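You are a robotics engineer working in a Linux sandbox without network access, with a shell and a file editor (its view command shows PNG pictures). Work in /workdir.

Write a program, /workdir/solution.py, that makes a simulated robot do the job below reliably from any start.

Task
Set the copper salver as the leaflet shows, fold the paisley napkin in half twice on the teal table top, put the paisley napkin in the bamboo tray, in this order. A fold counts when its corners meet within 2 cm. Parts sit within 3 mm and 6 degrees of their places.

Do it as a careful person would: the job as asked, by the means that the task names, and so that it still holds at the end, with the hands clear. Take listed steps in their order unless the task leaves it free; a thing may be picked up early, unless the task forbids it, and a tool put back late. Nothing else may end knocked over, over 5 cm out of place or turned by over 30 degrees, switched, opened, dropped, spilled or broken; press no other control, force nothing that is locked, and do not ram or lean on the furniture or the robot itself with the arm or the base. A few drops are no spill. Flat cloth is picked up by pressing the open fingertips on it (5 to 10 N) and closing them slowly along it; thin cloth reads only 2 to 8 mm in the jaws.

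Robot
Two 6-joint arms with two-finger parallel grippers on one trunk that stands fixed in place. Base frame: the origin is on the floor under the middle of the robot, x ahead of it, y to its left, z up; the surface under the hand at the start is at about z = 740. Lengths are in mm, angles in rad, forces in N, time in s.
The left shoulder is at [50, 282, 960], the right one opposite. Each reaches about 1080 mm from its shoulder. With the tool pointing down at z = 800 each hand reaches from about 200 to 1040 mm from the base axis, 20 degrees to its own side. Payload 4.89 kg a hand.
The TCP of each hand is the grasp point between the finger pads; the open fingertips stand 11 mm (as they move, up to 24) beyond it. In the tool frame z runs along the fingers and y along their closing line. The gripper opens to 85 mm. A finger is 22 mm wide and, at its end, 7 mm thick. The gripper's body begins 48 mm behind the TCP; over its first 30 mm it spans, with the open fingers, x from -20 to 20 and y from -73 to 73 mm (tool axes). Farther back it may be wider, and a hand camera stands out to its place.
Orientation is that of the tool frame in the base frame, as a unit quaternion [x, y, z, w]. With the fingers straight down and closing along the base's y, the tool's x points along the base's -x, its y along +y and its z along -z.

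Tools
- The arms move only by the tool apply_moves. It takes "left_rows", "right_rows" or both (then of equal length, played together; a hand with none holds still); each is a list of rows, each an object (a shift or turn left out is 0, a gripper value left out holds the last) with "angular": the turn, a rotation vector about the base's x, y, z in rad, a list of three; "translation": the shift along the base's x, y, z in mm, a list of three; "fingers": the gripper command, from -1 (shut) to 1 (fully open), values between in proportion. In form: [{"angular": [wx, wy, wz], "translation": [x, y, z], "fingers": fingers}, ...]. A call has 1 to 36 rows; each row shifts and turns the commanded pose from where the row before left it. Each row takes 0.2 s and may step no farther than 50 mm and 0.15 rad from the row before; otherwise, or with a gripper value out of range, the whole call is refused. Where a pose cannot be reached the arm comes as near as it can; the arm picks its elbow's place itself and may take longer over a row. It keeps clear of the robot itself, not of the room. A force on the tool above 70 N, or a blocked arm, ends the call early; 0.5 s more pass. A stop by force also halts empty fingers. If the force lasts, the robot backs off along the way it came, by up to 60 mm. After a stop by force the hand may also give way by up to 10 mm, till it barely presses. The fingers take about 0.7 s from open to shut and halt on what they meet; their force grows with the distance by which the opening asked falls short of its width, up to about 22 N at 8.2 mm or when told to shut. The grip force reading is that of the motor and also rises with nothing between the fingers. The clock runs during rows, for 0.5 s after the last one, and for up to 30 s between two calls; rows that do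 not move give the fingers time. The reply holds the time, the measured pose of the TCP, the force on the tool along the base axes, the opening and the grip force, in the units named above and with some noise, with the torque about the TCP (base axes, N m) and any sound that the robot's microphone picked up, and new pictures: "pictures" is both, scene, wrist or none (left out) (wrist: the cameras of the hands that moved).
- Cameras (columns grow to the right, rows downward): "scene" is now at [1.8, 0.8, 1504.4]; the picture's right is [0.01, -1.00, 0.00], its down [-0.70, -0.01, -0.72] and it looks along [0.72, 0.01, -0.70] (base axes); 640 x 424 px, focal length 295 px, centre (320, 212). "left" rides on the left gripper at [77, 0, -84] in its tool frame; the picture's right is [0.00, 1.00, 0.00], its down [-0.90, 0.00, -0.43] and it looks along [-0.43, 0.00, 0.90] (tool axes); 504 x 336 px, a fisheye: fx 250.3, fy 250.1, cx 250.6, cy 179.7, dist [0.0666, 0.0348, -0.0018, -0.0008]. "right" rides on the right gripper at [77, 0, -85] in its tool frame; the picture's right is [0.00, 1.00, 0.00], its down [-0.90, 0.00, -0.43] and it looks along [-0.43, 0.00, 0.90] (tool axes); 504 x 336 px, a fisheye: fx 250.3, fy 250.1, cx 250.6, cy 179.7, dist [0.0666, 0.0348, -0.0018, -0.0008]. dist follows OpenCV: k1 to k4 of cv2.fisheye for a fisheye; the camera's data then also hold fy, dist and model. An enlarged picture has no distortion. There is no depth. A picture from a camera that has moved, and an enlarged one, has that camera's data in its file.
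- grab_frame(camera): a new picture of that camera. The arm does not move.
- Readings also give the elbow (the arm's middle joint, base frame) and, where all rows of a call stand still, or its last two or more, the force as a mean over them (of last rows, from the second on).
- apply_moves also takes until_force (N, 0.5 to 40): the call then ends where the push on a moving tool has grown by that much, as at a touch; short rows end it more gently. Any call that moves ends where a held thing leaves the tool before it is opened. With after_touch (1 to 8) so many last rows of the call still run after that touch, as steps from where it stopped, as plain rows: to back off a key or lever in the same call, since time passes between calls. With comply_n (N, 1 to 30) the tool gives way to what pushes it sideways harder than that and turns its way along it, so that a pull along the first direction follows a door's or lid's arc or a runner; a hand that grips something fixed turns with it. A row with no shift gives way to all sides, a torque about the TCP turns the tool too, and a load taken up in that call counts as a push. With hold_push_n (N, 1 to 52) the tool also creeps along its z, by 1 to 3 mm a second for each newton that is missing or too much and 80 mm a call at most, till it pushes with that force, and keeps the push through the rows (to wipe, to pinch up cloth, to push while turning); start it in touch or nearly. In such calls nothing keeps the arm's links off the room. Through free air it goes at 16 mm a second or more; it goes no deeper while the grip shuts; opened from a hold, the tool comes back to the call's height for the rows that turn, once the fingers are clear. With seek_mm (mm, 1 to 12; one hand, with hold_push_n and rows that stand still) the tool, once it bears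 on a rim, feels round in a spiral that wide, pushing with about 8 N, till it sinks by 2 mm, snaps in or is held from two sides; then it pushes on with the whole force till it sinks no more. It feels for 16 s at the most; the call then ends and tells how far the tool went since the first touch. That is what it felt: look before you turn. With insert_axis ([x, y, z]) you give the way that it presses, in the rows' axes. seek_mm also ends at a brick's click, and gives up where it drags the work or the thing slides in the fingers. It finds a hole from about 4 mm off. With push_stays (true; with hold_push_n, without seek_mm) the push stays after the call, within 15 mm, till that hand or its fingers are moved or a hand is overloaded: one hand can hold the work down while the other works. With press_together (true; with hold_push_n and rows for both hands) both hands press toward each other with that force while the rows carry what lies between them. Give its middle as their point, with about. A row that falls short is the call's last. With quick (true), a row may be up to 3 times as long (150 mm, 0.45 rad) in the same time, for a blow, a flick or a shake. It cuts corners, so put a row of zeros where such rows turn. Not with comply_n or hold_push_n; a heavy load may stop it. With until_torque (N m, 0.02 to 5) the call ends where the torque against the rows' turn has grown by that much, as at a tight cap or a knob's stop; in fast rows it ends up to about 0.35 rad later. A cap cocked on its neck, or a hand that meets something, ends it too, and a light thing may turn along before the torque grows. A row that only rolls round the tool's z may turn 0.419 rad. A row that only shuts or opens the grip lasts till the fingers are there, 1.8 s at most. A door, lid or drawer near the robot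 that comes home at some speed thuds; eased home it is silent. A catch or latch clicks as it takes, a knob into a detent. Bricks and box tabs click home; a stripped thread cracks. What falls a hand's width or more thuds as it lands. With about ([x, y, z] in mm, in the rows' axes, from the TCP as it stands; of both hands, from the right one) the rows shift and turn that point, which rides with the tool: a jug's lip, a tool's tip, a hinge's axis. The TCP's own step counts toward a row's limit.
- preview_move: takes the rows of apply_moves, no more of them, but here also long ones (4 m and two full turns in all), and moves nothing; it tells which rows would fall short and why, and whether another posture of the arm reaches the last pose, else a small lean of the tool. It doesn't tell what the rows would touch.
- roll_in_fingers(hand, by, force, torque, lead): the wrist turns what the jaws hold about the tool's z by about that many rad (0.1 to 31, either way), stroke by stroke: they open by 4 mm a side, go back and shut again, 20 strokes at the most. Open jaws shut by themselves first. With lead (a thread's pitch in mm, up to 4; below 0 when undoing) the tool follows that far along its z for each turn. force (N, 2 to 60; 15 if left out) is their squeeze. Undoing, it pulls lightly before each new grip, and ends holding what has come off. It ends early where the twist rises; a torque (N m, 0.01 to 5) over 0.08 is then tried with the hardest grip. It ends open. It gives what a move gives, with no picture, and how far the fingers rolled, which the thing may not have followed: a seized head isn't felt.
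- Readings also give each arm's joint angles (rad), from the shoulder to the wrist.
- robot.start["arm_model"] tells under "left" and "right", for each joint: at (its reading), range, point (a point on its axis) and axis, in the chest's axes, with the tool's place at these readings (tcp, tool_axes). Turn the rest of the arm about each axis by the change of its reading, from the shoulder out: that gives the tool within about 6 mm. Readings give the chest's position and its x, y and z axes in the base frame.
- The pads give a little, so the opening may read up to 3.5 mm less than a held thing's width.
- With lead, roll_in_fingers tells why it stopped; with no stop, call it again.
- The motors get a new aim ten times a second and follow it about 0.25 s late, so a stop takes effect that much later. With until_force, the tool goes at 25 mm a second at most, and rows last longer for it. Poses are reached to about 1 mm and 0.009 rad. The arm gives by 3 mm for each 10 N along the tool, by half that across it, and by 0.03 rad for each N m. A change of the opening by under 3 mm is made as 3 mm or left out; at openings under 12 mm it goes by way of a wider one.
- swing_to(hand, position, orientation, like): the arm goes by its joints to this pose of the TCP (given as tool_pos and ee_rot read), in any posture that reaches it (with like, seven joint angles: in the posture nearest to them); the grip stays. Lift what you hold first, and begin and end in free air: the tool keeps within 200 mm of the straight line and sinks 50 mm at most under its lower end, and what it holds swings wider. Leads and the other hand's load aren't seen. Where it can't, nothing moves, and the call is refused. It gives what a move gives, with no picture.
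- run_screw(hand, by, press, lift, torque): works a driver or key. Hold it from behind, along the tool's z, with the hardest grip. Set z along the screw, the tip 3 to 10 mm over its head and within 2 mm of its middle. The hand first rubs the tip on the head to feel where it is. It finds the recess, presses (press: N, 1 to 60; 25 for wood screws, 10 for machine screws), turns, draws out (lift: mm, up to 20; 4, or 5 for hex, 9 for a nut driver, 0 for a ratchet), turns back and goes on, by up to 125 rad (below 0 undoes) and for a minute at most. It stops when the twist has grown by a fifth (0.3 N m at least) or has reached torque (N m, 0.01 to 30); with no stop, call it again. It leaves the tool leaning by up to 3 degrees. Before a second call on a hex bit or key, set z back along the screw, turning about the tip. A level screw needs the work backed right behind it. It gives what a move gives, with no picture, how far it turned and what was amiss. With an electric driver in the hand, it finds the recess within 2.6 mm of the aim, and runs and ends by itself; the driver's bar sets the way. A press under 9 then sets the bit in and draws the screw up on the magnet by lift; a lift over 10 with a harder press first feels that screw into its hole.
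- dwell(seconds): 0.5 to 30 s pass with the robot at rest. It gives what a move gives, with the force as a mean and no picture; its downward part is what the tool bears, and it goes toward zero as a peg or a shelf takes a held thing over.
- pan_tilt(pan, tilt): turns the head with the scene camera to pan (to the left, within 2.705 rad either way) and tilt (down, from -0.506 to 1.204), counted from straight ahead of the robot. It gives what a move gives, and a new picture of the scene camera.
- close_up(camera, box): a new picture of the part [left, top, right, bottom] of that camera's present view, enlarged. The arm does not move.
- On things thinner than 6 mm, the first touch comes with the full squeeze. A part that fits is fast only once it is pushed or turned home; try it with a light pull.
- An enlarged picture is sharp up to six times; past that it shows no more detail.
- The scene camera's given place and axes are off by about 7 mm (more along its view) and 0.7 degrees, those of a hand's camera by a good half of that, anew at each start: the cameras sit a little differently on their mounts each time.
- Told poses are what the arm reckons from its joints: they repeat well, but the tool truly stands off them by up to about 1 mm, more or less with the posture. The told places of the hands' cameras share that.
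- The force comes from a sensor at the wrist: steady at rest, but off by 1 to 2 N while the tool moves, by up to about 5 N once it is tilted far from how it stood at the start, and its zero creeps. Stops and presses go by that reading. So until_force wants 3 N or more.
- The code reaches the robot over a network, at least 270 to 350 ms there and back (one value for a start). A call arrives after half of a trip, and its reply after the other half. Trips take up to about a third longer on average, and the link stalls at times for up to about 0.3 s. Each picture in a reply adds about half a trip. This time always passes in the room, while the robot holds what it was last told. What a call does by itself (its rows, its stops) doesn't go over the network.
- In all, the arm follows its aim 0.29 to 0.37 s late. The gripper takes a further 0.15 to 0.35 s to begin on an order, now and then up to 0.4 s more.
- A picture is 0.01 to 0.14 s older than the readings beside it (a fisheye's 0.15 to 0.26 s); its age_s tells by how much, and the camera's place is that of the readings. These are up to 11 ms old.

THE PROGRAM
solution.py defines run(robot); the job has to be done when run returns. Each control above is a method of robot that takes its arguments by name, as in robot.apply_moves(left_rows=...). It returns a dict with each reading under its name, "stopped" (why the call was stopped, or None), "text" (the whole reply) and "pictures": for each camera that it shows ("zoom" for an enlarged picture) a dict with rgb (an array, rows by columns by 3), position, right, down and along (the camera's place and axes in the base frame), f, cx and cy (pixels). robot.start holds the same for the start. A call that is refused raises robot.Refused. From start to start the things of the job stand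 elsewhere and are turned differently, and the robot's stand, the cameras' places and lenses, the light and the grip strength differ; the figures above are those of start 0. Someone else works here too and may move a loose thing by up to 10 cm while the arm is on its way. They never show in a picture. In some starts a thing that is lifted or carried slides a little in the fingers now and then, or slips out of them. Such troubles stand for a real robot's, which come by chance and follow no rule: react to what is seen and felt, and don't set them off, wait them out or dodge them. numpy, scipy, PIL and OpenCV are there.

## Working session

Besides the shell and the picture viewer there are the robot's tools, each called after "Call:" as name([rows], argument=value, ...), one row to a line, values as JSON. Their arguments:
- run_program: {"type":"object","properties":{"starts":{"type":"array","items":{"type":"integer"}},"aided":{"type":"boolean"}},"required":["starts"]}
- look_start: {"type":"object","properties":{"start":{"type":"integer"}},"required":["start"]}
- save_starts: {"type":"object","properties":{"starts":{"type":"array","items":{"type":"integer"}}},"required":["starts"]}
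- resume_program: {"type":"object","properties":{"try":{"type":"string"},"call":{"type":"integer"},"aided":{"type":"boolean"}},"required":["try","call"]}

Start 0 reads:
time: 0.0
left_tool_pos: [545.4, 249.2, 994.0]
left_ee_rot: [0.0, 1.0, 0.0, -0.001]
left_contact_force: [0.0, 0.0, 0.0]
left_torque: [0.0, 0.0, 0.0]
left_width: 85.1
left_grip_force: 0.2
left_joint angles: [0.075, 0.08, 0.0, 1.876, 1.955, 1.571, 0.075]
left_elbow: [93.0, 411.0, 1383.9]
right_tool_pos: [639.4, -222.0, 1013.2]
right_ee_rot: [0.0, 1.0, 0.0, 0.0]
right_contact_force: [0.0, 0.0, 0.0]
right_torque: [0.0, 0.0, 0.0]
right_width: 85.1
right_grip_force: 0.0
right_joint angles: [0.108, 0.291, 0.0, 1.569, 1.859, 1.571, 0.11]
right_elbow: [179.9, -400.0, 1367.0]
chest position: [0.1, -0.1, 960.1]
chest axes: [[1.0, 0.0, 0.0], [0.0, 1.0, 0.0], [0.0, 0.0, 1.0]]
head pan, tilt: [0.01, 0.773]
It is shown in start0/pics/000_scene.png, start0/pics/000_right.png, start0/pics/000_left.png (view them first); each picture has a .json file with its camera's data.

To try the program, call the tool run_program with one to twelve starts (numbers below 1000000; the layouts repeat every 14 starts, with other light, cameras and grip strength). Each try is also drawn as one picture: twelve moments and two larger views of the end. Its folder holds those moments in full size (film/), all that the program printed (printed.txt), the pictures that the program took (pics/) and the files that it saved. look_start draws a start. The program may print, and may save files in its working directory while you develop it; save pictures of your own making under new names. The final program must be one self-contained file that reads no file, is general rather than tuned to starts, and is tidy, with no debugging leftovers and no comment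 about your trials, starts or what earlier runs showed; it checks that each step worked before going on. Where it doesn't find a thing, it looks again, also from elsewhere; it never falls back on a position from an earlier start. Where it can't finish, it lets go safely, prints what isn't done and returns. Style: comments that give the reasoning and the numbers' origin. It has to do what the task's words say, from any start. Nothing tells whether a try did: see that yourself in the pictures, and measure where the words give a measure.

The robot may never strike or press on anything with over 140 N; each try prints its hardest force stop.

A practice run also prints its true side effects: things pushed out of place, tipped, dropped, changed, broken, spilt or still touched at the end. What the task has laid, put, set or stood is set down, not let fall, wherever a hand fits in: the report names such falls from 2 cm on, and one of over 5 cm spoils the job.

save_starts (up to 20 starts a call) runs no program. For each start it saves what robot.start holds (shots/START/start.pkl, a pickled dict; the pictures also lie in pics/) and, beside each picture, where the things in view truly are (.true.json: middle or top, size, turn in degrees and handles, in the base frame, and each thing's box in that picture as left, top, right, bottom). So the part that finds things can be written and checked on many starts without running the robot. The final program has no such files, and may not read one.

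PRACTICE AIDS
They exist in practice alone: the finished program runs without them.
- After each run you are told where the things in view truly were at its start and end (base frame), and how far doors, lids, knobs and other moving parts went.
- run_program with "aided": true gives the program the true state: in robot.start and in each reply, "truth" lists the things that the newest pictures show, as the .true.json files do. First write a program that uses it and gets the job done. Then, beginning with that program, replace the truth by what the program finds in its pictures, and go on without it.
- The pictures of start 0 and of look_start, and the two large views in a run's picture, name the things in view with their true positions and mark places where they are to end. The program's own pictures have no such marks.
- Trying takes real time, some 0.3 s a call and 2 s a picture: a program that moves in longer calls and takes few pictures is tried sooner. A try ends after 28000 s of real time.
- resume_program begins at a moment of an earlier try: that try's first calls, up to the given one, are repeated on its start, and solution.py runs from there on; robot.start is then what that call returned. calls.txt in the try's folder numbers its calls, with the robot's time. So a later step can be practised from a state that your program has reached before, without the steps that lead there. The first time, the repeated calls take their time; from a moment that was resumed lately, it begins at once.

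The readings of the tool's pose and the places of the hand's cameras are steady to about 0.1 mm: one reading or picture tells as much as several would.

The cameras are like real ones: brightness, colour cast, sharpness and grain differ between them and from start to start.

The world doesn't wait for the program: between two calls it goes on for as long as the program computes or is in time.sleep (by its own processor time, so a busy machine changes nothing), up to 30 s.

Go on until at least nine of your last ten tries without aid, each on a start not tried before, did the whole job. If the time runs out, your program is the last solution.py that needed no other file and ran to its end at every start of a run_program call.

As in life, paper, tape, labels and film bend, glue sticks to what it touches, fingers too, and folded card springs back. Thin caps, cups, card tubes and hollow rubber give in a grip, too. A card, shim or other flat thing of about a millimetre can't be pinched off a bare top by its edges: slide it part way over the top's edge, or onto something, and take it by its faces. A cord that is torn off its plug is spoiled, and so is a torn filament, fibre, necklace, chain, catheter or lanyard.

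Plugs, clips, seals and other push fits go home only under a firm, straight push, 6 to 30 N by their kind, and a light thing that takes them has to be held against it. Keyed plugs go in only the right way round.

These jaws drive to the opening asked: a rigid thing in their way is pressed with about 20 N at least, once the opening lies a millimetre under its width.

```bash
cd /workdir; ls -laR . | head -50; cat start0/pics/*.json; nproc; free -g; python3 -c "import cv2,scipy,numpy,sys;print(cv2.__version__,scipy.__version__,numpy.__version__,sys.version)"
```

```text
.:
total 16
drwxr-xr-x  4 agent agent 4096 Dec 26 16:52 .
drwxr-xr-x 22 root  root  4096 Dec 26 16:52 ..
drwxr-xr-x  2 agent agent 4096 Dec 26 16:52 pics
drwxr-xr-x  3 agent agent 4096 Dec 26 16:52 start0

./pics:
total 8
drwxr-xr-x 2 agent agent 4096 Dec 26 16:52 .
drwxr-xr-x 4 agent agent 4096 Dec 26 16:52 ..

./start0:
total 12
drwxr-xr-x 3 agent agent 4096 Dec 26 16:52 .
drwxr-xr-x 4 agent agent 4096 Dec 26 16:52 ..
drwxr-xr-x 2 agent agent 4096 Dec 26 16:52 pics

./start0/pics:
total 944
drwxr-xr-x 2 agent agent   4096 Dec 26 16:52 .
drwxr-xr-x 3 agent agent   4096 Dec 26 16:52 ..
-rw-r--r-- 1 agent agent    271 Jan  1  1970 000_left.json
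-rw-r--r-- 1 agent agent 268753 Jan  1  1970 000_left.png
-rw-r--r-- 1 agent agent    273 Jan  1  1970 000_right.json
-rw-r--r-- 1 agent agent 247209 Jan  1  1970 000_right.png
-rw-r--r-- 1 agent agent    186 Jan  1  1970 000_scene.json
-rw-r--r-- 1 agent agent 423391 Jan  1  1970 000_scene.png
{"position": [469.0, 248.7, 1078.9], "right": [-0.0017, 1.0, -0.0008], "down": [0.9028, 0.0018, 0.4299], "along": [0.4299, 0.0001, -0.9028], "f": 250.3, "cx": 250.6, "cy": 179.7, "fy": 250.1, "dist": [0.0666, 0.0348, -0.0018, -0.0008], "model": "fisheye", "age_s": 0.216}{"position": [562.5, -221.5, 1097.7], "right": [-0.0009, 1.0, -0.0006], "down": [0.9027, 0.0011, 0.4303], "along": [0.4303, -0.0002, -0.9027], "f": 250.3, "cx": 250.6, "cy": 179.7, "fy": 250.1, "dist": [0.0666, 0.0348, -0.0018, -0.0008], "model": "fisheye", "age_s": 0.203}{"position": [1.8, 0.8, 1504.4], "right": [0.0097, -1.0, 0.0], "down": [-0.6981, -0.0068, -0.716], "along": [0.716, 0.007, -0.6981], "f": 294.9, "cx": 320.0, "cy": 212.0, "age_s": 0.032}2
               total        used        free      shared  buff/cache   available
Mem:               3           0           3           0           0           3
Swap:              0           0           0
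4.12.0 1.16.1 2.3.5 3.13.15 (main, Aug  5 2026, 12:25:43) [GCC 15.3.0]
```

View /workdir/start0/pics/000_scene.png

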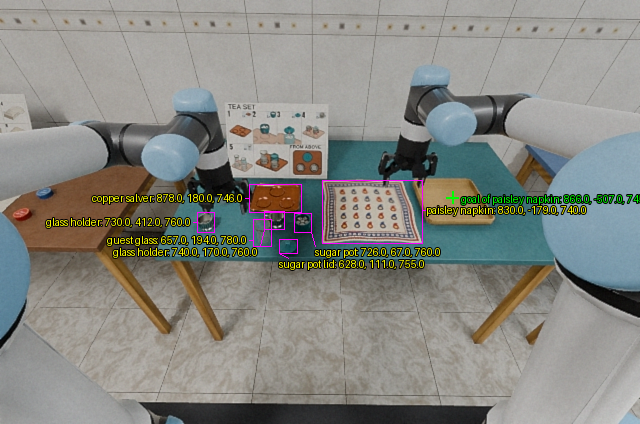

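View /workdir/start0/pics/000_right.png

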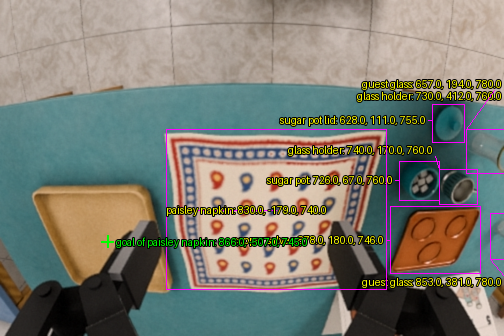

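View /workdir/start0/pics/000_left.png

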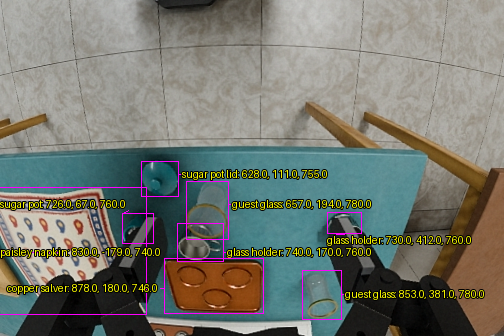

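Call:
save_starts(starts=[0,1,2,3,4,5,6,7,8,9,10,11,12,13])

```text
shots/0: start.pkl, pics/000_scene.true.json, pics/000_right.true.json, pics/000_left.true.json
shots/1: start.pkl, pics/000_scene.true.json, pics/000_right.true.json, pics/000_left.true.json
shots/2: start.pkl, pics/000_scene.true.json, pics/000_right.true.json, pics/000_left.true.json
shots/3: start.pkl, pics/000_scene.true.json, pics/000_right.true.json, pics/000_left.true.json
shots/4: start.pkl, pics/000_scene.true.json, pics/000_right.true.json, pics/000_left.true.json
shots/5: start.pkl, pics/000_scene.true.json, pics/000_right.true.json, pics/000_left.true.json
shots/6: start.pkl, pics/000_scene.true.json, pics/000_right.true.json, pics/000_left.true.json
shots/7: start.pkl, pics/000_scene.true.json, pics/000_right.true.json, pics/000_left.true.json
shots/8: start.pkl, pics/000_scene.true.json, pics/000_right.true.json, pics/000_left.true.json
shots/9: start.pkl, pics/000_scene.true.json, pics/000_right.true.json, pics/000_left.true.json
shots/10: start.pkl, pics/000_scene.true.json, pics/000_right.true.json, pics/000_left.true.json
shots/11: start.pkl, pics/000_scene.true.json, pics/000_right.true.json, pics/000_left.true.json
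shots/12: start.pkl, pics/000_scene.true.json, pics/000_right.true.json, pics/000_left.true.json
shots/13: start.pkl, pics/000_scene.true.json, pics/000_right.true.json, pics/000_left.true.json
```

```bash
cd /workdir; ls shots/0 shots/0/pics; cat shots/0/pics/000_scene.true.json; python3 -c "
import pickle
d=pickle.load(open('shots/0/start.pkl','rb'))
for k,v in d.items():
    if k!='pictures': print(k,':',v)
print({k:list(v.keys()) for k,v in d['pictures'].items()})
"
python3 -c "
import cv2,numpy as np
for j,ss in enumerate([range(0,6),range(6,12),range(12,14)]):
    ims=[cv2.imread(f'shots/{s}/pics/000_scene.png') for s in ss]
    while len(ims)%2: ims.append(ims[0]*0)
    cv2.imwrite(f'm{j}.png',np.vstack([np.hstack(ims[i:i+2]) for i in range(0,len(ims),2)]))
"
```

```text
shots/0:
pics
start.pkl

shots/0/pics:
000_left.json
000_left.png
000_left.true.json
000_right.json
000_right.png
000_right.true.json
000_scene.json
000_scene.png
000_scene.true.json
{"time_s": 0.0, "things": [{"name": "glass holder", "centre": [730.0, 412.0, 760.0], "size": [71.0, 52.0, 40.0], "yaw": 16.0, "tilt": 0, "foot_top_z": [740.0, 780.0], "box": [197, 212, 214, 232]}, {"name": "guest glass", "centre": [853.0, 381.0, 780.0], "size": [54.0, 51.0, 80.0], "yaw": 100.0, "tilt": 0, "foot_top_z": [740.0, 820.0]}, {"name": "glass holder", "centre": [740.0, 170.0, 760.0], "size": [71.0, 52.0, 40.0], "yaw": 85.0, "tilt": 0, "foot_top_z": [740.0, 780.0], "box": [264, 211, 284, 229]}, {"name": "guest glass", "centre": [657.0, 194.0, 780.0], "size": [54.0, 51.0, 80.0], "yaw": -88.0, "tilt": 0, "foot_top_z": [740.0, 820.0], "box": [253, 219, 271, 246]}, {"name": "sugar pot", "centre": [726.0, 67.0, 760.0], "size": [58.0, 58.0, 40.0], "yaw": 111.0, "tilt": 0, "foot_top_z": [740.0, 780.0], "box": [294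, 213, 311, 232]}, {"name": "sugar pot lid", "centre": [628.0, 111.0, 755.0], "size": [58.0, 58.0, 31.0], "yaw": 106.0, "tilt": 0, "foot_top_z": [740.0, 771.0], "box": [279, 239, 297, 253]}, {"name": "paisley napkin", "centre": [830.0, -179.0, 740.0], "corners": [[993.0, -3.0, 741.0], [651.0, -4.0, 741.0], [658.0, -347.0, 741.0], [1000.0, -347.0, 741.0]], "top_z": 742.0, "own_corners": [[651.0, -4.0, 741.0], [658.0, -347.0, 741.0], [1000.0, -347.0, 741.0], [993.0, -3.0, 741.0]], "lies_open": 1.0, "box": [322, 180, 422, 243]}, {"name": "teal table top", "top": [963.0, -150.0, 740.0], "size": [1380.0, 730.0], "yaw": -90.0}, {"name": "guest basket", "top": [866.0, -507.0, 745.0], "size": [235.0, 235.0], "yaw": -89.0}, {"name": "copper salver", "centre": [878.0, 180.0, 746.0], "size": [190.0, 160.0, 12.0], "yaw": -90.0, "tilt": 0, "foot_top_z": [740.0, 752.0], "box": [249, 184, 301, 212]}]}stopped : None
text : time: 0.0
left_tool_pos: [545.4, 249.2, 994.0]
left_ee_rot: [0.0, 1.0, 0.0, -0.001]
left_contact_force: [0.0, 0.0, 0.0]
left_torque: [0.0, 0.0, 0.0]
left_width: 85.1
left_grip_force: 0.2
left_joint angles: [0.075, 0.08, 0.0, 1.876, 1.955, 1.571, 0.075]
left_elbow: [93.0, 411.0, 1383.9]
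right_tool_pos: [639.4, -222.0, 1013.2]
right_ee_rot: [0.0, 1.0, 0.0, 0.0]
right_contact_force: [0.0, 0.0, 0.0]
right_torque: [0.0, 0.0, 0.0]
right_width: 85.1
right_grip_force: 0.0
right_joint angles: [0.108, 0.291, 0.0, 1.569, 1.859, 1.571, 0.11]
right_elbow: [179.9, -400.0, 1367.0]
chest position: [0.1, -0.1, 960.1]
chest axes: [[1.0, 0.0, 0.0], [0.0, 1.0, 0.0], [0.0, 0.0, 1.0]]
head pan, tilt: [0.01, 0.773]
time : 0.0
left_tool_pos : [545.4, 249.2, 994.0]
left_ee_rot : [0.0, 1.0, 0.0, -0.001]
left_contact_force : [0.0, 0.0, 0.0]
left_torque : [0.0, 0.0, 0.0]
left_width : 85.1
left_grip_force : 0.2
left_joint angles : [0.075, 0.08, 0.0, 1.876, 1.955, 1.571, 0.075]
left_elbow : [93.0, 411.0, 1383.9]
right_tool_pos : [639.4, -222.0, 1013.2]
right_ee_rot : [0.0, 1.0, 0.0, 0.0]
right_contact_force : [0.0, 0.0, 0.0]
right_torque : [0.0, 0.0, 0.0]
right_width : 85.1
right_grip_force : 0.0
right_joint angles : [0.108, 0.291, 0.0, 1.569, 1.859, 1.571, 0.11]
right_elbow : [179.9, -400.0, 1367.0]
chest position : [0.1, -0.1, 960.1]
chest axes : [[1.0, 0.0, 0.0], [0.0, 1.0, 0.0], [0.0, 0.0, 1.0]]
head pan, tilt : [0.01, 0.773]
arm_model : {'left': {'at': [0.07453, 0.07959, 0.0, 1.87675, 1.95547, 1.57027, 0.07505], 'range': [[-2.96706, 2.96706], [-1.65806, 1.95477], [0.0, 0.0], [0.03491, 2.86234], [-1.15192, 4.76475], [-2.96706, 2.96706], [-3.05433, 3.05433]], 'point': [[60.0, 420.0, 0.0], [49.7, 282.4, 0.0], [49.7, 282.4, 0.0], [93.2, 410.5, 423.7], [455.4, 383.5, 276.2], [445.9, 256.8, 276.2], [545.6, 249.3, 176.1]], 'axis': [[0.0, 0.0, -1.0], [0.0745, 0.9972, 0.0], [0.0, 0.0, 0.0], [0.0745, 0.9972, 0.0], [-0.0745, -0.9972, 0.0], [0.9972, -0.0745, -0.001], [0.0011, 0.0005, 1.0]], 'slides': [False, False, False, False, False, False, False], 'tcp': [545.4, 249.2, 34.0], 'tool_axes':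 [[-1.0, -0.0004, 0.0011], [-0.0005, 1.0, -0.0005], [-0.0011, -0.0005, -1.0]]}, 'right': {'at': [0.10873, 0.29077, 0.0, 1.5694, 1.85947, 1.5708, 0.10926], 'range': [[-2.96706, 2.96706], [-1.65806, 1.95477], [0.0, 0.0], [0.03491, 2.86234], [-1.15192, 4.76475], [-2.96706, 2.96706], [-3.05433, 3.05433]], 'point': [[60.0, -420.0, 0.0], [45.0, -282.8, 0.0], [45.0, -282.8, 0.0], [180.4, -399.8, 407.2], [553.9, -359.1, 295.3], [540.1, -232.8, 295.3], [639.5, -222.0, 195.2]], 'axis': [[0.0, 0.0, 1.0], [-0.1084, 0.9941, 0.0], [0.0, 0.0, 0.0], [-0.1084, 0.9941, 0.0], [0.1084, -0.9941, 0.0], [-0.9941, -0.1084, 0.0006], [-0.0006, 0.0, -1.0]], 'slides': [False, False, False, False, False, False, False], 'tcp': [639.4, -222.0, 53.2], 'tool_axes': [[-1.0, 0.0007, 0.0006], [0.0007, 1.0, 0.0], [-0.0006, 0.0, -1.0]]}}
{'scene': ['position', 'right', 'down', 'along', 'f', 'cx', 'cy', 'age_s', 'rgb'], 'right': ['position', 'right', 'down', 'along', 'f', 'cx', 'cy', 'fy', 'dist', 'model', 'age_s', 'rgb'], 'left': ['position', 'right', 'down', 'along', 'f', 'cx', 'cy', 'fy', 'dist', 'model', 'age_s', 'rgb']}
```

View /workdir/m0.png

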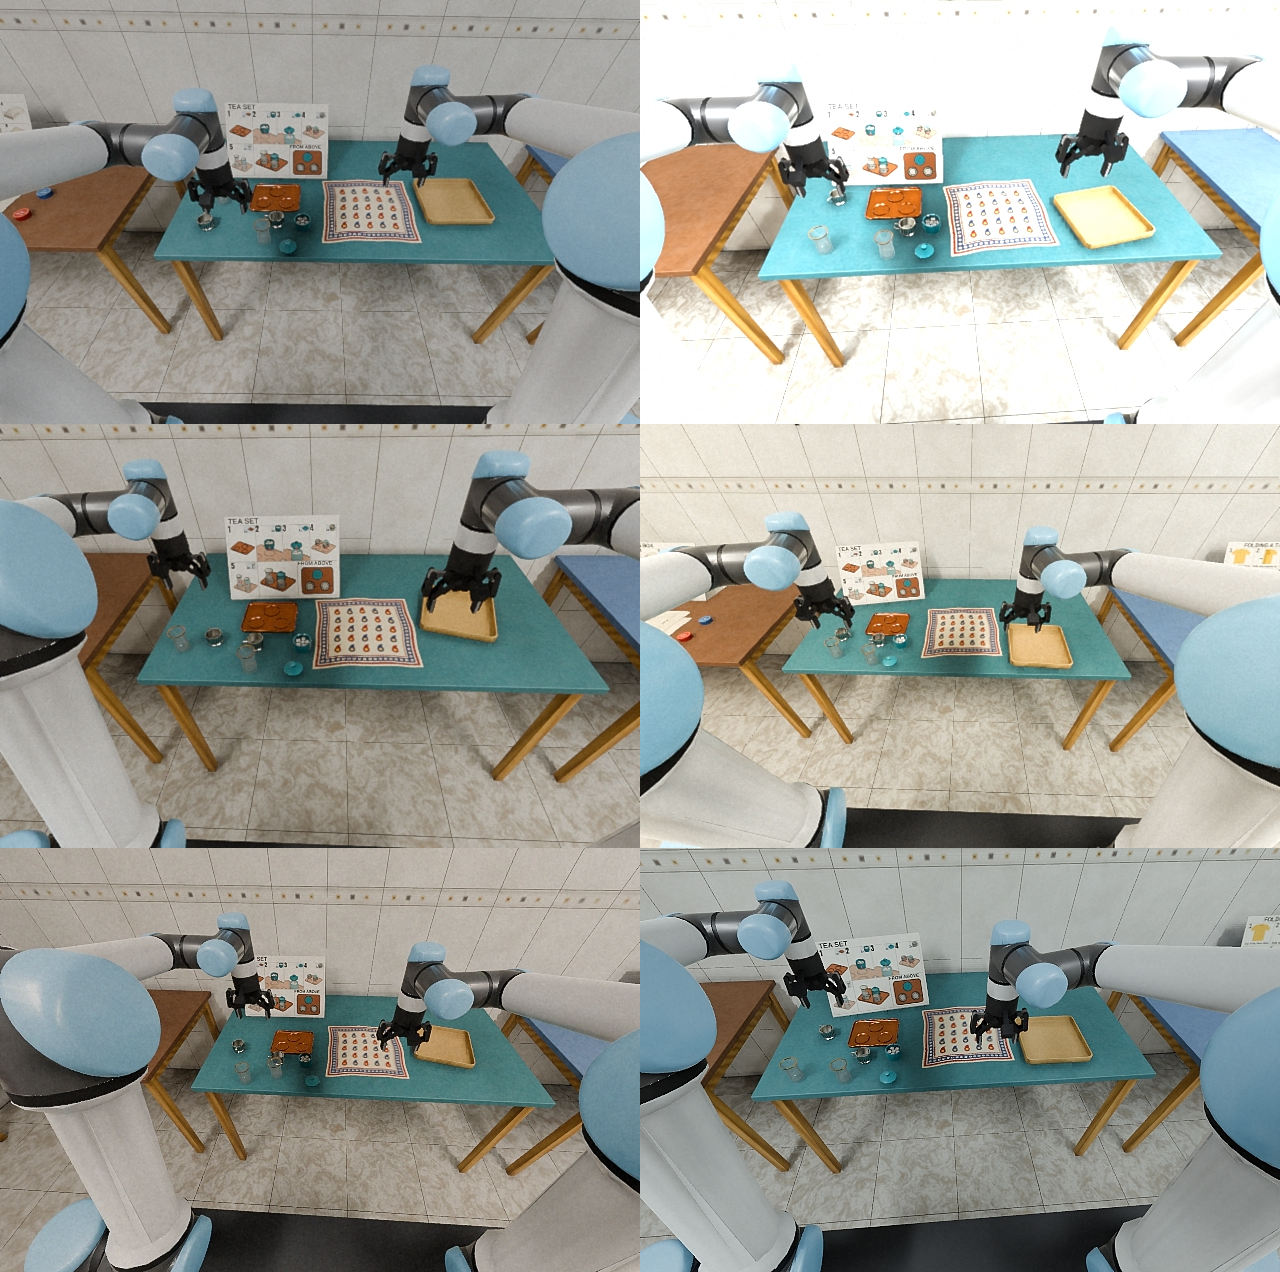

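View /workdir/m1.png

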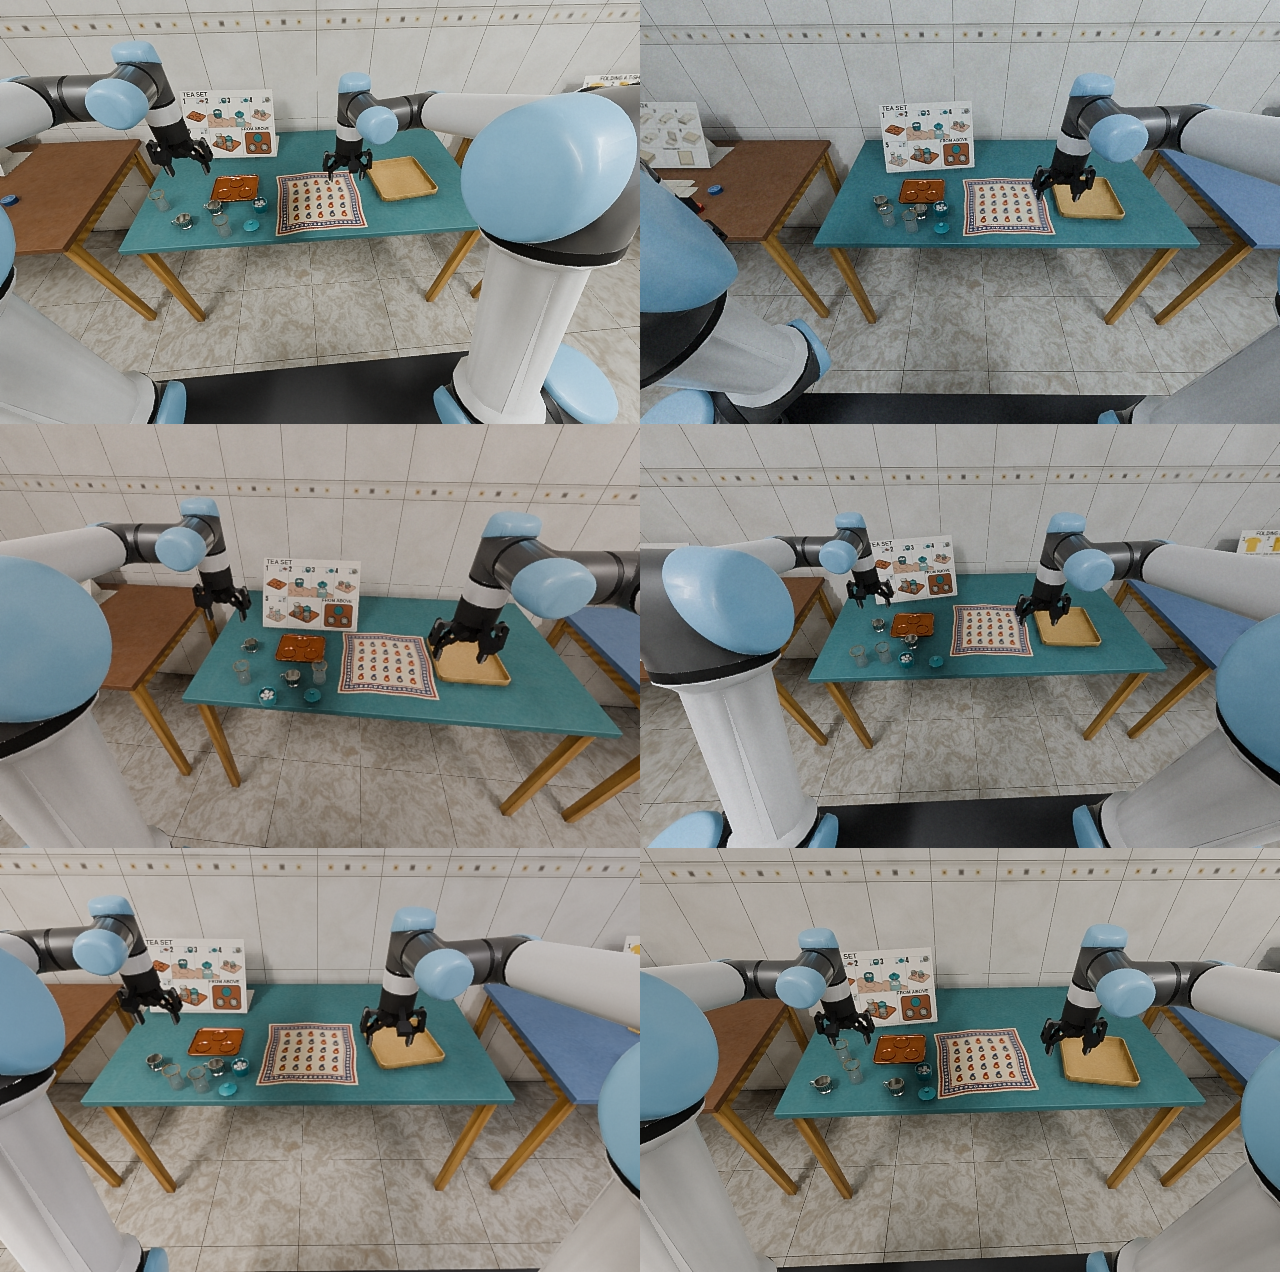

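View /workdir/m2.png

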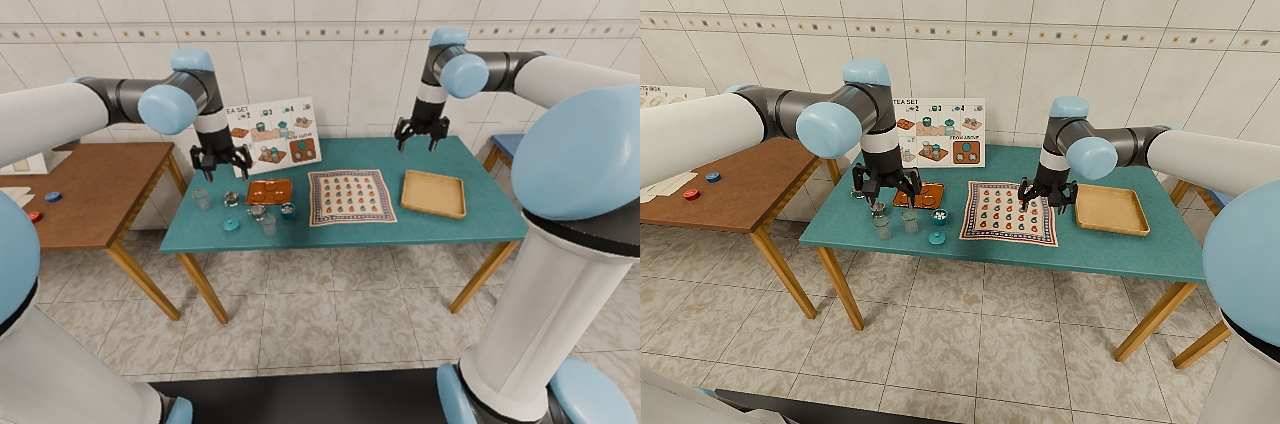

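```bash
cd /workdir; python3 -c "
import json,pickle
for s in range(14):
    d=pickle.load(open(f'shots/{s}/start.pkl','rb'))
    print('---',s,d['left_tool_pos'],d['right_tool_pos'],d['head pan, tilt'],d['chest position'],d['pictures']['scene']['position'],d['pictures']['scene']['f'])
    T={}
    for c in ['scene','left','right']:
        for t in json.load(open(f'shots/{s}/pics/000_{c}.true.json'))['things']:
            T[(t['name'],str(t.get('centre',t.get('top'))))]=t
    for t in T.values():
        print('  ',t['name'],t.get('centre',t.get('top')),t.get('size'),t.get('yaw'),t.get('own_corners',''))
"
```

```text
--- 0 [545.4, 249.2, 994.0] [639.4, -222.0, 1013.2] [0.01, 0.773] [0.1, -0.1, 960.1] [1.8000e+00 8.0000e-01 1.5044e+03] 294.9
   glass holder [730.0, 412.0, 760.0] [71.0, 52.0, 40.0] 16.0 
   guest glass [853.0, 381.0, 780.0] [54.0, 51.0, 80.0] 100.0 
   glass holder [740.0, 170.0, 760.0] [71.0, 52.0, 40.0] 85.0 
   guest glass [657.0, 194.0, 780.0] [54.0, 51.0, 80.0] -88.0 
   sugar pot [726.0, 67.0, 760.0] [58.0, 58.0, 40.0] 111.0 
   sugar pot lid [628.0, 111.0, 755.0] [58.0, 58.0, 31.0] 106.0 
   paisley napkin [830.0, -179.0, 740.0] None None [[651.0, -4.0, 741.0], [658.0, -347.0, 741.0], [1000.0, -347.0, 741.0], [993.0, -3.0, 741.0]]
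   teal table top [963.0, -150.0, 740.0] [1380.0, 730.0] -90.0 
   guest basket [866.0, -507.0, 745.0] [235.0, 235.0] -89.0 
   copper salver [878.0, 180.0, 746.0] [190.0, 160.0, 12.0] -90.0 
--- 1 [626.3, 298.7, 1009.9] [582.5, -321.5, 1072.6] [-0.054, 0.759] [0.0, 0.1, 960.0] [   2.3   -4.7 1505.6] 322.4
   glass holder [898.0, 386.0, 760.0] [71.0, 52.0, 40.0] 142.0 
   guest glass [674.0, 375.0, 780.0] [54.0, 51.0, 80.0] -159.0 
   glass holder [738.0, 134.0, 760.0] [71.0, 52.0, 40.0] 89.0 
   guest glass [645.0, 181.0, 780.0] [54.0, 51.0, 80.0] 70.0 
   sugar pot [747.0, 46.0, 760.0] [58.0, 58.0, 40.0] -88.0 
   sugar pot lid [646.0, 69.0, 755.0] [58.0, 58.0, 31.0] -104.0 
   paisley napkin [814.0, -178.0, 740.0] None None [[626.0, -13.0, 741.0], [652.0, -355.0, 741.0], [993.0, -336.0, 741.0], [966.0, 5.0, 741.0]]
   teal table top [963.0, -150.0, 740.0] [1380.0, 730.0] -90.0 
   guest basket [765.0, -528.0, 745.0] [235.0, 235.0] -79.0 
   copper salver [878.0, 180.0, 746.0] [190.0, 160.0, 12.0] -90.0 
   bamboo tray [765.0, -528.0, 754.0] [245.0, 245.0, 28.0] -79.0 
--- 2 [693.0, 392.3, 1015.0] [555.5, -256.0, 1062.4] [0.051, 0.766] [0.0, -0.1, 960.1] [   2.     4.4 1504.9] 321.3
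   glass holder [760.0, 402.0, 760.0] [71.0, 52.0, 40.0] 39.0 
   guest glass [638.0, 257.0, 780.0] [54.0, 51.0, 80.0] 109.0 
   glass holder [730.0, 264.0, 760.0] [71.0, 52.0, 40.0] 115.0 
   guest glass [718.0, 495.0, 780.0] [54.0, 51.0, 80.0] 66.0 
   sugar pot [729.0, 101.0, 760.0] [58.0, 58.0, 40.0] -82.0 
   sugar pot lid [637.0, 122.0, 755.0] [58.0, 58.0, 31.0] -25.0 
   paisley napkin [826.0, -108.0, 740.0] None None [[644.0, 64.0, 741.0], [658.0, -280.0, 741.0], [999.0, -272.0, 741.0], [985.0, 71.0, 741.0]]
   teal table top [963.0, -100.0, 740.0] [1380.0, 730.0] -90.0 
   guest basket [911.0, -446.0, 745.0] [235.0, 235.0] -105.0 
   copper salver [878.0, 230.0, 746.0] [190.0, 160.0, 12.0] -90.0 
--- 3 [544.4, 386.3, 1056.1] [592.9, -170.3, 1012.9] [0.021, 0.738] [-0.1, -0.0, 960.0] [   3.4    1.9 1507.4] 249.7
   glass holder [829.0, 556.0, 760.0] [71.0, 52.0, 40.0] -104.0 
   guest glass [721.0, 548.0, 780.0] [54.0, 51.0, 80.0] -74.0 
   glass holder [794.0, 395.0, 760.0] [71.0, 52.0, 40.0] 116.0 
   guest glass [685.0, 387.0, 780.0] [54.0, 51.0, 80.0] -90.0 
   sugar pot [790.0, 289.0, 760.0] [58.0, 58.0, 40.0] -95.0 
   sugar pot lid [687.0, 315.0, 755.0] [58.0, 58.0, 31.0] -89.0 
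   paisley napkin [902.0, 22.0, 740.0] None None [[716.0, 190.0, 741.0], [738.0, -153.0, 741.0], [1079.0, -139.0, 741.0], [1057.0, 204.0, 741.0]]
   teal table top [1013.0, 50.0, 740.0] [1380.0, 730.0] -90.0 
   guest basket [794.0, -310.0, 745.0] [235.0, 235.0] -93.0 
   bamboo tray [794.0, -310.0, 754.0] [245.0, 245.0, 28.0] -93.0 
--- 4 [674.4, 262.0, 1031.2] [569.0, -204.4, 1005.0] [0.051, 0.771] [-0.0, 0.1, 960.0] [   1.7    4.4 1504.5] 247.1
   glass holder [809.0, 417.0, 760.0] [71.0, 52.0, 40.0] -174.0 
   guest glass [634.0, 338.0, 780.0] [54.0, 51.0, 80.0] -35.0 
   glass holder [749.0, 235.0, 760.0] [71.0, 52.0, 40.0] 101.0 
   guest glass [668.0, 218.0, 780.0] [54.0, 51.0, 80.0] -112.0 
   sugar pot [744.0, 107.0, 760.0] [58.0, 58.0, 40.0] 123.0 
   sugar pot lid [642.0, 70.0, 755.0] [58.0, 58.0, 31.0] -75.0 
   paisley napkin [855.0, -157.0, 740.0] None None [[676.0, 18.0, 741.0], [684.0, -325.0, 741.0], [1025.0, -325.0, 741.0], [1018.0, 19.0, 741.0]]
   teal table top [963.0, -150.0, 740.0] [1380.0, 730.0] -90.0 
   guest basket [893.0, -513.0, 745.0] [235.0, 235.0] -103.0 
   copper salver [878.0, 180.0, 746.0] [190.0, 160.0, 12.0] -90.0 
--- 5 [684.9, 333.9, 1029.2] [542.6, -144.3, 988.2] [-0.073, 0.805] [0.1, -0.1, 960.0] [-2.0000e-01 -6.3000e+00  1.5016e+03] 279.4
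   glass holder [881.0, 468.0, 760.0] [71.0, 52.0, 40.0] 50.0 
   guest glass [641.0, 350.0, 780.0] [54.0, 51.0, 80.0] -92.0 
   glass holder [733.0, 305.0, 760.0] [71.0, 52.0, 40.0] 88.0 
   guest glass [659.0, 516.0, 780.0] [54.0, 51.0, 80.0] 135.0 
   sugar pot [742.0, 187.0, 760.0] [58.0, 58.0, 40.0] -117.0 
   sugar pot lid [635.0, 200.0, 755.0] [58.0, 58.0, 31.0] -88.0 
   paisley napkin [858.0, -87.0, 740.0] None None [[676.0, 85.0, 741.0], [690.0, -259.0, 741.0], [1031.0, -251.0, 741.0], [1017.0, 92.0, 741.0]]
   teal table top [963.0, -50.0, 740.0] [1380.0, 730.0] -90.0 
   guest basket [783.0, -419.0, 745.0] [235.0, 235.0] -91.0 
   copper salver [878.0, 280.0, 746.0] [190.0, 160.0, 12.0] -90.0 
   bamboo tray [783.0, -419.0, 754.0] [245.0, 245.0, 28.0] -91.0 
--- 6 [595.9, 293.9, 1058.4] [633.7, -146.0, 973.9] [-0.086, 0.824] [-0.2, -0.1, 959.9] [-1.2e+00 -7.2e+00  1.5e+03] 263.4
   glass holder [686.0, 448.0, 760.0] [71.0, 52.0, 40.0] 107.0 
   guest glass [783.0, 547.0, 780.0] [54.0, 51.0, 80.0] 114.0 
   glass holder [751.0, 348.0, 760.0] [71.0, 52.0, 40.0] 87.0 
   guest glass [631.0, 284.0, 780.0] [54.0, 51.0, 80.0] -144.0 
   sugar pot [748.0, 164.0, 760.0] [58.0, 58.0, 40.0] -95.0 
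   sugar pot lid [658.0, 193.0, 755.0] [58.0, 58.0, 31.0] -97.0 
   paisley napkin [788.0, -70.0, 740.0] None None [[606.0, 102.0, 741.0], [620.0, -241.0, 741.0], [961.0, -235.0, 741.0], [947.0, 109.0, 741.0]]
   teal table top [963.0, -50.0, 740.0] [1380.0, 730.0] -90.0 
   guest basket [875.0, -435.0, 745.0] [235.0, 235.0] -82.0 
   copper salver [878.0, 280.0, 746.0] [190.0, 160.0, 12.0] -90.0 
   bamboo tray [875.0, -435.0, 754.0] [245.0, 245.0, 28.0] -82.0 
--- 7 [395.5, 605.5, 1004.4] [556.5, -246.7, 1030.6] [0.01, 0.757] [0.1, 0.0, 960.1] [2.5000e+00 8.0000e-01 1.5058e+03] 272.1
   glass holder [840.0, 344.0, 760.0] [71.0, 52.0, 40.0] 57.0 
   guest glass [735.0, 287.0, 780.0] [54.0, 51.0, 80.0] 101.0 
   glass holder [782.0, 180.0, 760.0] [71.0, 52.0, 40.0] 93.0 
   guest glass [703.0, 195.0, 780.0] [54.0, 51.0, 80.0] 4.0 
   sugar pot [795.0, 90.0, 760.0] [58.0, 58.0, 40.0] -89.0 
   sugar pot lid [706.0, 84.0, 755.0] [58.0, 58.0, 31.0] 101.0 
   paisley napkin [853.0, -172.0, 740.0] None None [[674.0, 3.0, 741.0], [682.0, -341.0, 741.0], [1023.0, -339.0, 741.0], [1015.0, 4.0, 741.0]]
   teal table top [1013.0, -150.0, 740.0] [1380.0, 730.0] -90.0 
   guest basket [883.0, -508.0, 745.0] [235.0, 235.0] -93.0 
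--- 8 [631.7, 337.7, 1060.2] [505.0, -243.6, 1079.2] [0.117, 0.679] [0.0, -0.2, 959.9] [   5.5   10.7 1512.8] 283.5
   glass holder [850.0, 386.0, 760.0] [71.0, 52.0, 40.0] 134.0 
   guest glass [683.0, 355.0, 780.0] [54.0, 51.0, 80.0] -88.0 
   glass holder [695.0, 191.0, 760.0] [71.0, 52.0, 40.0] 89.0 
   guest glass [713.0, 88.0, 780.0] [54.0, 51.0, 80.0] -1.0 
   sugar pot [605.0, 250.0, 760.0] [58.0, 58.0, 40.0] -120.0 
   sugar pot lid [637.0, 105.0, 755.0] [58.0, 58.0, 31.0] -88.0 
   paisley napkin [840.0, -158.0, 740.0] None None [[664.0, 20.0, 741.0], [666.0, -324.0, 741.0], [1007.0, -328.0, 741.0], [1005.0, 15.0, 741.0]]
   teal table top [963.0, -150.0, 740.0] [1380.0, 730.0] -90.0 
   guest basket [871.0, -462.0, 745.0] [235.0, 235.0] -90.0 
   copper salver [878.0, 180.0, 746.0] [190.0, 160.0, 12.0] -90.0 
--- 9 [720.2, 268.8, 981.0] [554.3, -257.1, 1026.9] [-0.042, 0.763] [-0.0, -0.0, 960.0] [   2.1   -3.8 1505.2] 247.7
   glass holder [867.0, 338.0, 760.0] [71.0, 52.0, 40.0] 56.0 
   guest glass [669.0, 267.0, 780.0] [54.0, 51.0, 80.0] -84.0 
   glass holder [750.0, 181.0, 760.0] [71.0, 52.0, 40.0] 92.0 
   guest glass [653.0, 358.0, 780.0] [54.0, 51.0, 80.0] 156.0 
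   sugar pot [649.0, 180.0, 760.0] [58.0, 58.0, 40.0] -82.0 
   sugar pot lid [650.0, 65.0, 755.0] [58.0, 58.0, 31.0] 54.0 
   paisley napkin [851.0, -175.0, 740.0] None None [[683.0, 11.0, 741.0], [670.0, -333.0, 741.0], [1011.0, -353.0, 741.0], [1024.0, -9.0, 741.0]]
   teal table top [963.0, -150.0, 740.0] [1380.0, 730.0] -90.0 
   guest basket [839.0, -517.0, 745.0] [235.0, 235.0] -94.0 
   copper salver [878.0, 180.0, 746.0] [190.0, 160.0, 12.0] -90.0 
--- 10 [683.9, 418.0, 1022.0] [578.0, -179.4, 1033.6] [-0.009, 0.752] [0.0, 0.2, 959.9] [ 2.7000e+00 -7.0000e-01  1.5062e+03] 307.5
   glass holder [786.0, 558.0, 760.0] [71.0, 52.0, 40.0] -169.0 
   guest glass [700.0, 456.0, 780.0] [54.0, 51.0, 80.0] 104.0 
   glass holder [771.0, 351.0, 760.0] [71.0, 52.0, 40.0] 91.0 
   guest glass [687.0, 372.0, 780.0] [54.0, 51.0, 80.0] -85.0 
   sugar pot [767.0, 257.0, 760.0] [58.0, 58.0, 40.0] 94.0 
   sugar pot lid [681.0, 287.0, 755.0] [58.0, 58.0, 31.0] -115.0 
   paisley napkin [880.0, 20.0, 740.0] None None [[705.0, 199.0, 741.0], [705.0, -144.0, 741.0], [1046.0, -151.0, 741.0], [1046.0, 192.0, 741.0]]
   teal table top [1013.0, 50.0, 740.0] [1380.0, 730.0] -90.0 
   guest basket [913.0, -329.0, 745.0] [235.0, 235.0] -79.0 
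   copper salver [928.0, 380.0, 746.0] [190.0, 160.0, 12.0] -90.0 
--- 11 [652.7, 265.1, 976.0] [550.5, -305.7, 1012.3] [-0.042, 0.757] [-0.1, -0.2, 960.1] [   2.4   -3.7 1505.7] 300.5
   glass holder [687.0, 423.0, 760.0] [71.0, 52.0, 40.0] 91.0 
   guest glass [826.0, 379.0, 780.0] [54.0, 51.0, 80.0] 127.0 
   glass holder [670.0, 179.0, 760.0] [71.0, 52.0, 40.0] 77.0 
   guest glass [721.0, 315.0, 780.0] [54.0, 51.0, 80.0] -89.0 
   sugar pot [735.0, 83.0, 760.0] [58.0, 58.0, 40.0] -92.0 
   sugar pot lid [648.0, 69.0, 755.0] [58.0, 58.0, 31.0] -90.0 
   paisley napkin [819.0, -131.0, 740.0] None None [[630.0, 33.0, 741.0], [658.0, -309.0, 741.0], [999.0, -288.0, 741.0], [971.0, 54.0, 741.0]]
   teal table top [963.0, -150.0, 740.0] [1380.0, 730.0] -90.0 
   guest basket [791.0, -551.0, 745.0] [235.0, 235.0] -100.0 
   copper salver [878.0, 180.0, 746.0] [190.0, 160.0, 12.0] -90.0 
   bamboo tray [791.0, -551.0, 754.0] [245.0, 245.0, 28.0] -100.0 
--- 12 [576.5, 225.7, 1061.2] [679.0, -319.4, 1074.4] [-0.047, 0.775] [0.1, 0.0, 959.9] [ 1.5000e+00 -4.1000e+00  1.5041e+03] 263.7
   glass holder [813.0, 332.0, 760.0] [71.0, 52.0, 40.0] 154.0 
   guest glass [792.0, 436.0, 780.0] [54.0, 51.0, 80.0] 169.0 
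   glass holder [735.0, 219.0, 760.0] [71.0, 52.0, 40.0] 89.0 
   guest glass [645.0, 157.0, 780.0] [54.0, 51.0, 80.0] -143.0 
   sugar pot [738.0, 95.0, 760.0] [58.0, 58.0, 40.0] 10.0 
   sugar pot lid [688.0, 311.0, 755.0] [58.0, 58.0, 31.0] 112.0 
   paisley napkin [854.0, -165.0, 740.0] None None [[674.0, 9.0, 741.0], [683.0, -334.0, 741.0], [1025.0, -332.0, 741.0], [1016.0, 11.0, 741.0]]
   teal table top [963.0, -150.0, 740.0] [1380.0, 730.0] -90.0 
   guest basket [831.0, -522.0, 745.0] [235.0, 235.0] -110.0 
   bamboo tray [831.0, -522.0, 754.0] [245.0, 245.0, 28.0] -110.0 
   copper salver [878.0, 180.0, 746.0] [190.0, 160.0, 12.0] -90.0 
--- 13 [512.9, 225.3, 1068.8] [633.2, -148.6, 979.1] [0.122, 0.738] [-0.1, -0.0, 959.8] [   2.7   11.  1507.4] 294.7
   glass holder [893.0, 524.0, 760.0] [71.0, 52.0, 40.0] 155.0 
   guest glass [688.0, 351.0, 780.0] [54.0, 51.0, 80.0] -88.0 
   glass holder [792.0, 409.0, 760.0] [71.0, 52.0, 40.0] 171.0 
   guest glass [730.0, 264.0, 780.0] [54.0, 51.0, 80.0] 105.0 
   sugar pot [788.0, 170.0, 760.0] [58.0, 58.0, 40.0] -106.0 
   sugar pot lid [697.0, 166.0, 755.0] [58.0, 58.0, 31.0] -118.0 
   paisley napkin [889.0, -87.0, 740.0] None None [[711.0, 89.0, 741.0], [717.0, -254.0, 741.0], [1058.0, -255.0, 741.0], [1052.0, 88.0, 741.0]]
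   teal table top [1013.0, -50.0, 740.0] [1380.0, 730.0] -90.0 
   guest basket [930.0, -466.0, 745.0] [235.0, 235.0] -95.0 
```

```bash
cd /workdir; cat > solution.py <<'E'
import numpy as np, cv2, pickle
def save(n,r):
    for k,p in r['pictures'].items():
        cv2.imwrite(f'{n}_{k}.png',p['rgb'][:,:,::-1])
        print(n,k,p['rgb'].shape,{a:b for a,b in p.items() if a!='rgb'})
def run(robot):
    r=robot.apply_moves(left_rows=[{"translation":[-20,40,10]}]*7,right_rows=[{"translation":[-20,-40,10]}]*7,pictures="scene")
    print(r['text'])
    save('a',r)
    save('b',robot.close_up(camera='scene',box=[220,100,332,182]))
    save('b1',robot.close_up(camera='scene',box=[222,102,278,144]))
    save('b2',robot.close_up(camera='scene',box=[274,102,330,144]))
    save('b3',robot.close_up(camera='scene',box=[224,140,280,182]))
    save('b4',robot.close_up(camera='scene',box=[274,140,330,182]))
    save('c',robot.close_up(camera='scene',box=[180,170,330,265]))
    save('d',robot.close_up(camera='scene',box=[310,160,510,260]))
E
```

```text
(no output)
```

Call:
run_program(starts=[0], aided=true)

```text
start 0: the program ran to its end; ended at 6 s after 8 calls; force stops 0; side effects: none; picture: runs/002_start0/film.png
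truly, at the start (base frame, mm): glass holder middle [730.0, 412.0, 760.0], turned 16.0 degrees; guest glass middle [853.0, 381.0, 780.0], turned 100.0 degrees; glass holder middle [740.0, 170.0, 760.0], turned 85.0 degrees; guest glass middle [657.0, 194.0, 780.0], turned -88.0 degrees; sugar pot middle [726.0, 67.0, 760.0], turned 111.0 degrees; sugar pot lid middle [628.0, 111.0, 755.0], turned 106.0 degrees; paisley napkin middle [830.0, -179.0, 740.0], its own corners [[651.0, -4.0, 741.0], [658.0, -347.0, 741.0], [1000.0, -347.0, 741.0], [993.0, -3.0, 741.0]], 100% lying open; teal table top top [963.0, -150.0, 740.0], turned -90.0 degrees; guest basket top [866.0, -507.0, 745.0], turned -89.0 degrees; copper salver middle [878.0, 180.0, 746.0], turned -90.0 degrees
truly, at the end (base frame, mm): glass holder middle [730.0, 412.0, 760.0], turned 16.0 degrees; guest glass middle [853.0, 381.0, 780.0], turned 100.0 degrees; glass holder middle [740.0, 170.0, 760.0], turned 85.0 degrees; guest glass middle [657.0, 194.0, 780.0], turned -88.0 degrees; sugar pot middle [726.0, 67.0, 760.0], turned 111.0 degrees; sugar pot lid middle [628.0, 111.0, 755.0], turned 106.0 degrees; paisley napkin middle [830.0, -179.0, 740.0], its own corners [[651.0, -4.0, 741.0], [658.0, -347.0, 741.0], [1000.0, -347.0, 741.0], [993.0, -3.0, 741.0]], 100% lying open; teal table top top [963.0, -150.0, 740.0], turned -90.0 degrees; guest basket top [866.0, -507.0, 745.0], turned -89.0 degrees
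t angles: [-0.49, -0.148, 0.0, 1.861, 1.714, 1.566, -0.49]
right_elbow: [7.9, -384.0, 1380.0]
left joints allow a turn about the tool's z of: [2.269, -3.665]
right joints allow a turn about the tool's z of: [3.491, -2.443]
chest position: [0.1, -0.1, 960.1]
chest axes: [[1.0, 0.0, 0.0], [0.0, 1.0, 0.0], [0.0, 0.0, 1.0]]
head pan, tilt: [0.01, 0.773]
a scene (424, 640, 3) {'position': array([1.7000e+00, 8.0000e-01, 1.5044e+03]), 'right': array([ 0.0097, -1.    ,  0.    ]), 'down': array([-0.698 , -0.0068, -0.716 ]), 'along': array([ 0.716 ,  0.007 , -0.6981]), 'f': 294.9, 'cx': 320.0, 'cy': 212.0, 'age_s': 0.015}
b zoom (424, 640, 3) {'position': array([1.8000e+00, 8.0000e-01, 1.5044e+03]), 'right': array([ 0.0097, -1.    ,  0.    ]), 'down': array([-0.6981, -0.0068, -0.716 ]), 'along': array([ 0.716 ,  0.007 , -0.6981]), 'f': 1524.7, 'cx': 547.5, 'cy': 579.1, 'age_s': 0.027}
b1 zoom (424, 640, 3) {'position': array([1.8000e+00, 8.0000e-01, 1.5044e+03]), 'right': array([ 0.0097, -1.    ,  0.    ]), 'down': array([-0.6981, -0.0068, -0.716 ]), 'along': array([ 0.716 ,  0.007 , -0.6981]), 'f': 2976.7, 'cx': 1026.7, 'cy': 1110.5, 'age_s': 0.029}
b2 zoom (424, 640, 3) {'position': array([1.8000e+00, 8.0000e-01, 1.5044e+03]), 'right': array([ 0.0097, -1.    ,  0.    ]), 'down': array([-0.6981, -0.0068, -0.716 ]), 'along': array([ 0.716 ,  0.007 , -0.6981]), 'f': 2976.7, 'cx': 501.7, 'cy': 1110.5, 'age_s': 0.03}
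b3 zoom (424, 640, 3) {'position': array([1.8000e+00, 8.0000e-01, 1.5044e+03]), 'right': array([ 0.0097, -1.    ,  0.    ]), 'down': array([-0.6981, -0.0068, -0.716 ]), 'along': array([ 0.716 ,  0.007 , -0.6981]), 'f': 2976.7, 'cx': 1006.5, 'cy': 726.9, 'age_s': 0.042}
b4 zoom (424, 640, 3) {'position': array([1.8000e+00, 8.0000e-01, 1.5044e+03]), 'right': array([ 0.0097, -1.    ,  0.    ]), 'down': array([-0.6981, -0.0068, -0.716 ]), 'along': array([ 0.716 ,  0.007 , -0.6981]), 'f': 2976.7, 'cx': 501.7, 'cy': 726.9, 'age_s': 0.03}
c zoom (424, 640, 3) {'position': array([1.8000e+00, 8.0000e-01, 1.5044e+03]), 'right': array([ 0.0097, -1.    ,  0.    ]), 'down': array([-0.6981, -0.0068, -0.716 ]), 'along': array([ 0.716 ,  0.007 , -0.6981]), 'f': 1258.1, 'cx': 597.3, 'cy': 188.5, 'age_s': 0.032}
d zoom (424, 640, 3) {'position': array([1.8000e+00, 8.0000e-01, 1.5044e+03]), 'right': array([ 0.0097, -1.    ,  0.    ]), 'down': array([-0.6981, -0.0068, -0.716 ]), 'along': array([ 0.716 ,  0.007 , -0.6981]), 'f': 943.6, 'cx': 32.0, 'cy': 218.4, 'age_s': 0.023}
```

```bash
cd /workdir; ls -R runs/002_start0; cd runs/002_start0; python3 -c "
import cv2,numpy as np,glob
f=lambda n:cv2.imread(glob.glob('**/'+n+'_zoom.png',recursive=True)[0])
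cv2.imwrite('/workdir/m0.png',np.vstack([np.hstack([f('b1'),f('b2')]),np.hstack([f('b3'),f('b4')])]))
cv2.imwrite('/workdir/m1.png',np.vstack([np.hstack([f('b'),f('c')]),np.hstack([f('d'),f('d')*0])]))
"
```

```text
runs/002_start0:
a_scene.png
b1_zoom.png
b2_zoom.png
b3_zoom.png
b4_zoom.png
b_zoom.png
c_zoom.png
calls.txt
d_zoom.png
film
film.png
pics
printed.txt
solution.py

runs/002_start0/film:
00_0s.png
01_0s.png
02_0s.png
03_2s.png
04_2s.png
05_2s.png
06_2s.png
07_2s.png
08_2s.png
09_6s.png
10_6s.png
11_6s.png

runs/002_start0/pics:
000_left.json
000_left.png
000_right.json
000_right.png
000_scene.json
000_scene.png
001_scene.json
001_scene.png
002_zoom.json
002_zoom.png
003_zoom.json
003_zoom.png
004_zoom.json
004_zoom.png
005_zoom.json
005_zoom.png
006_zoom.json
006_zoom.png
007_zoom.json
007_zoom.png
008_zoom.json
008_zoom.png
```

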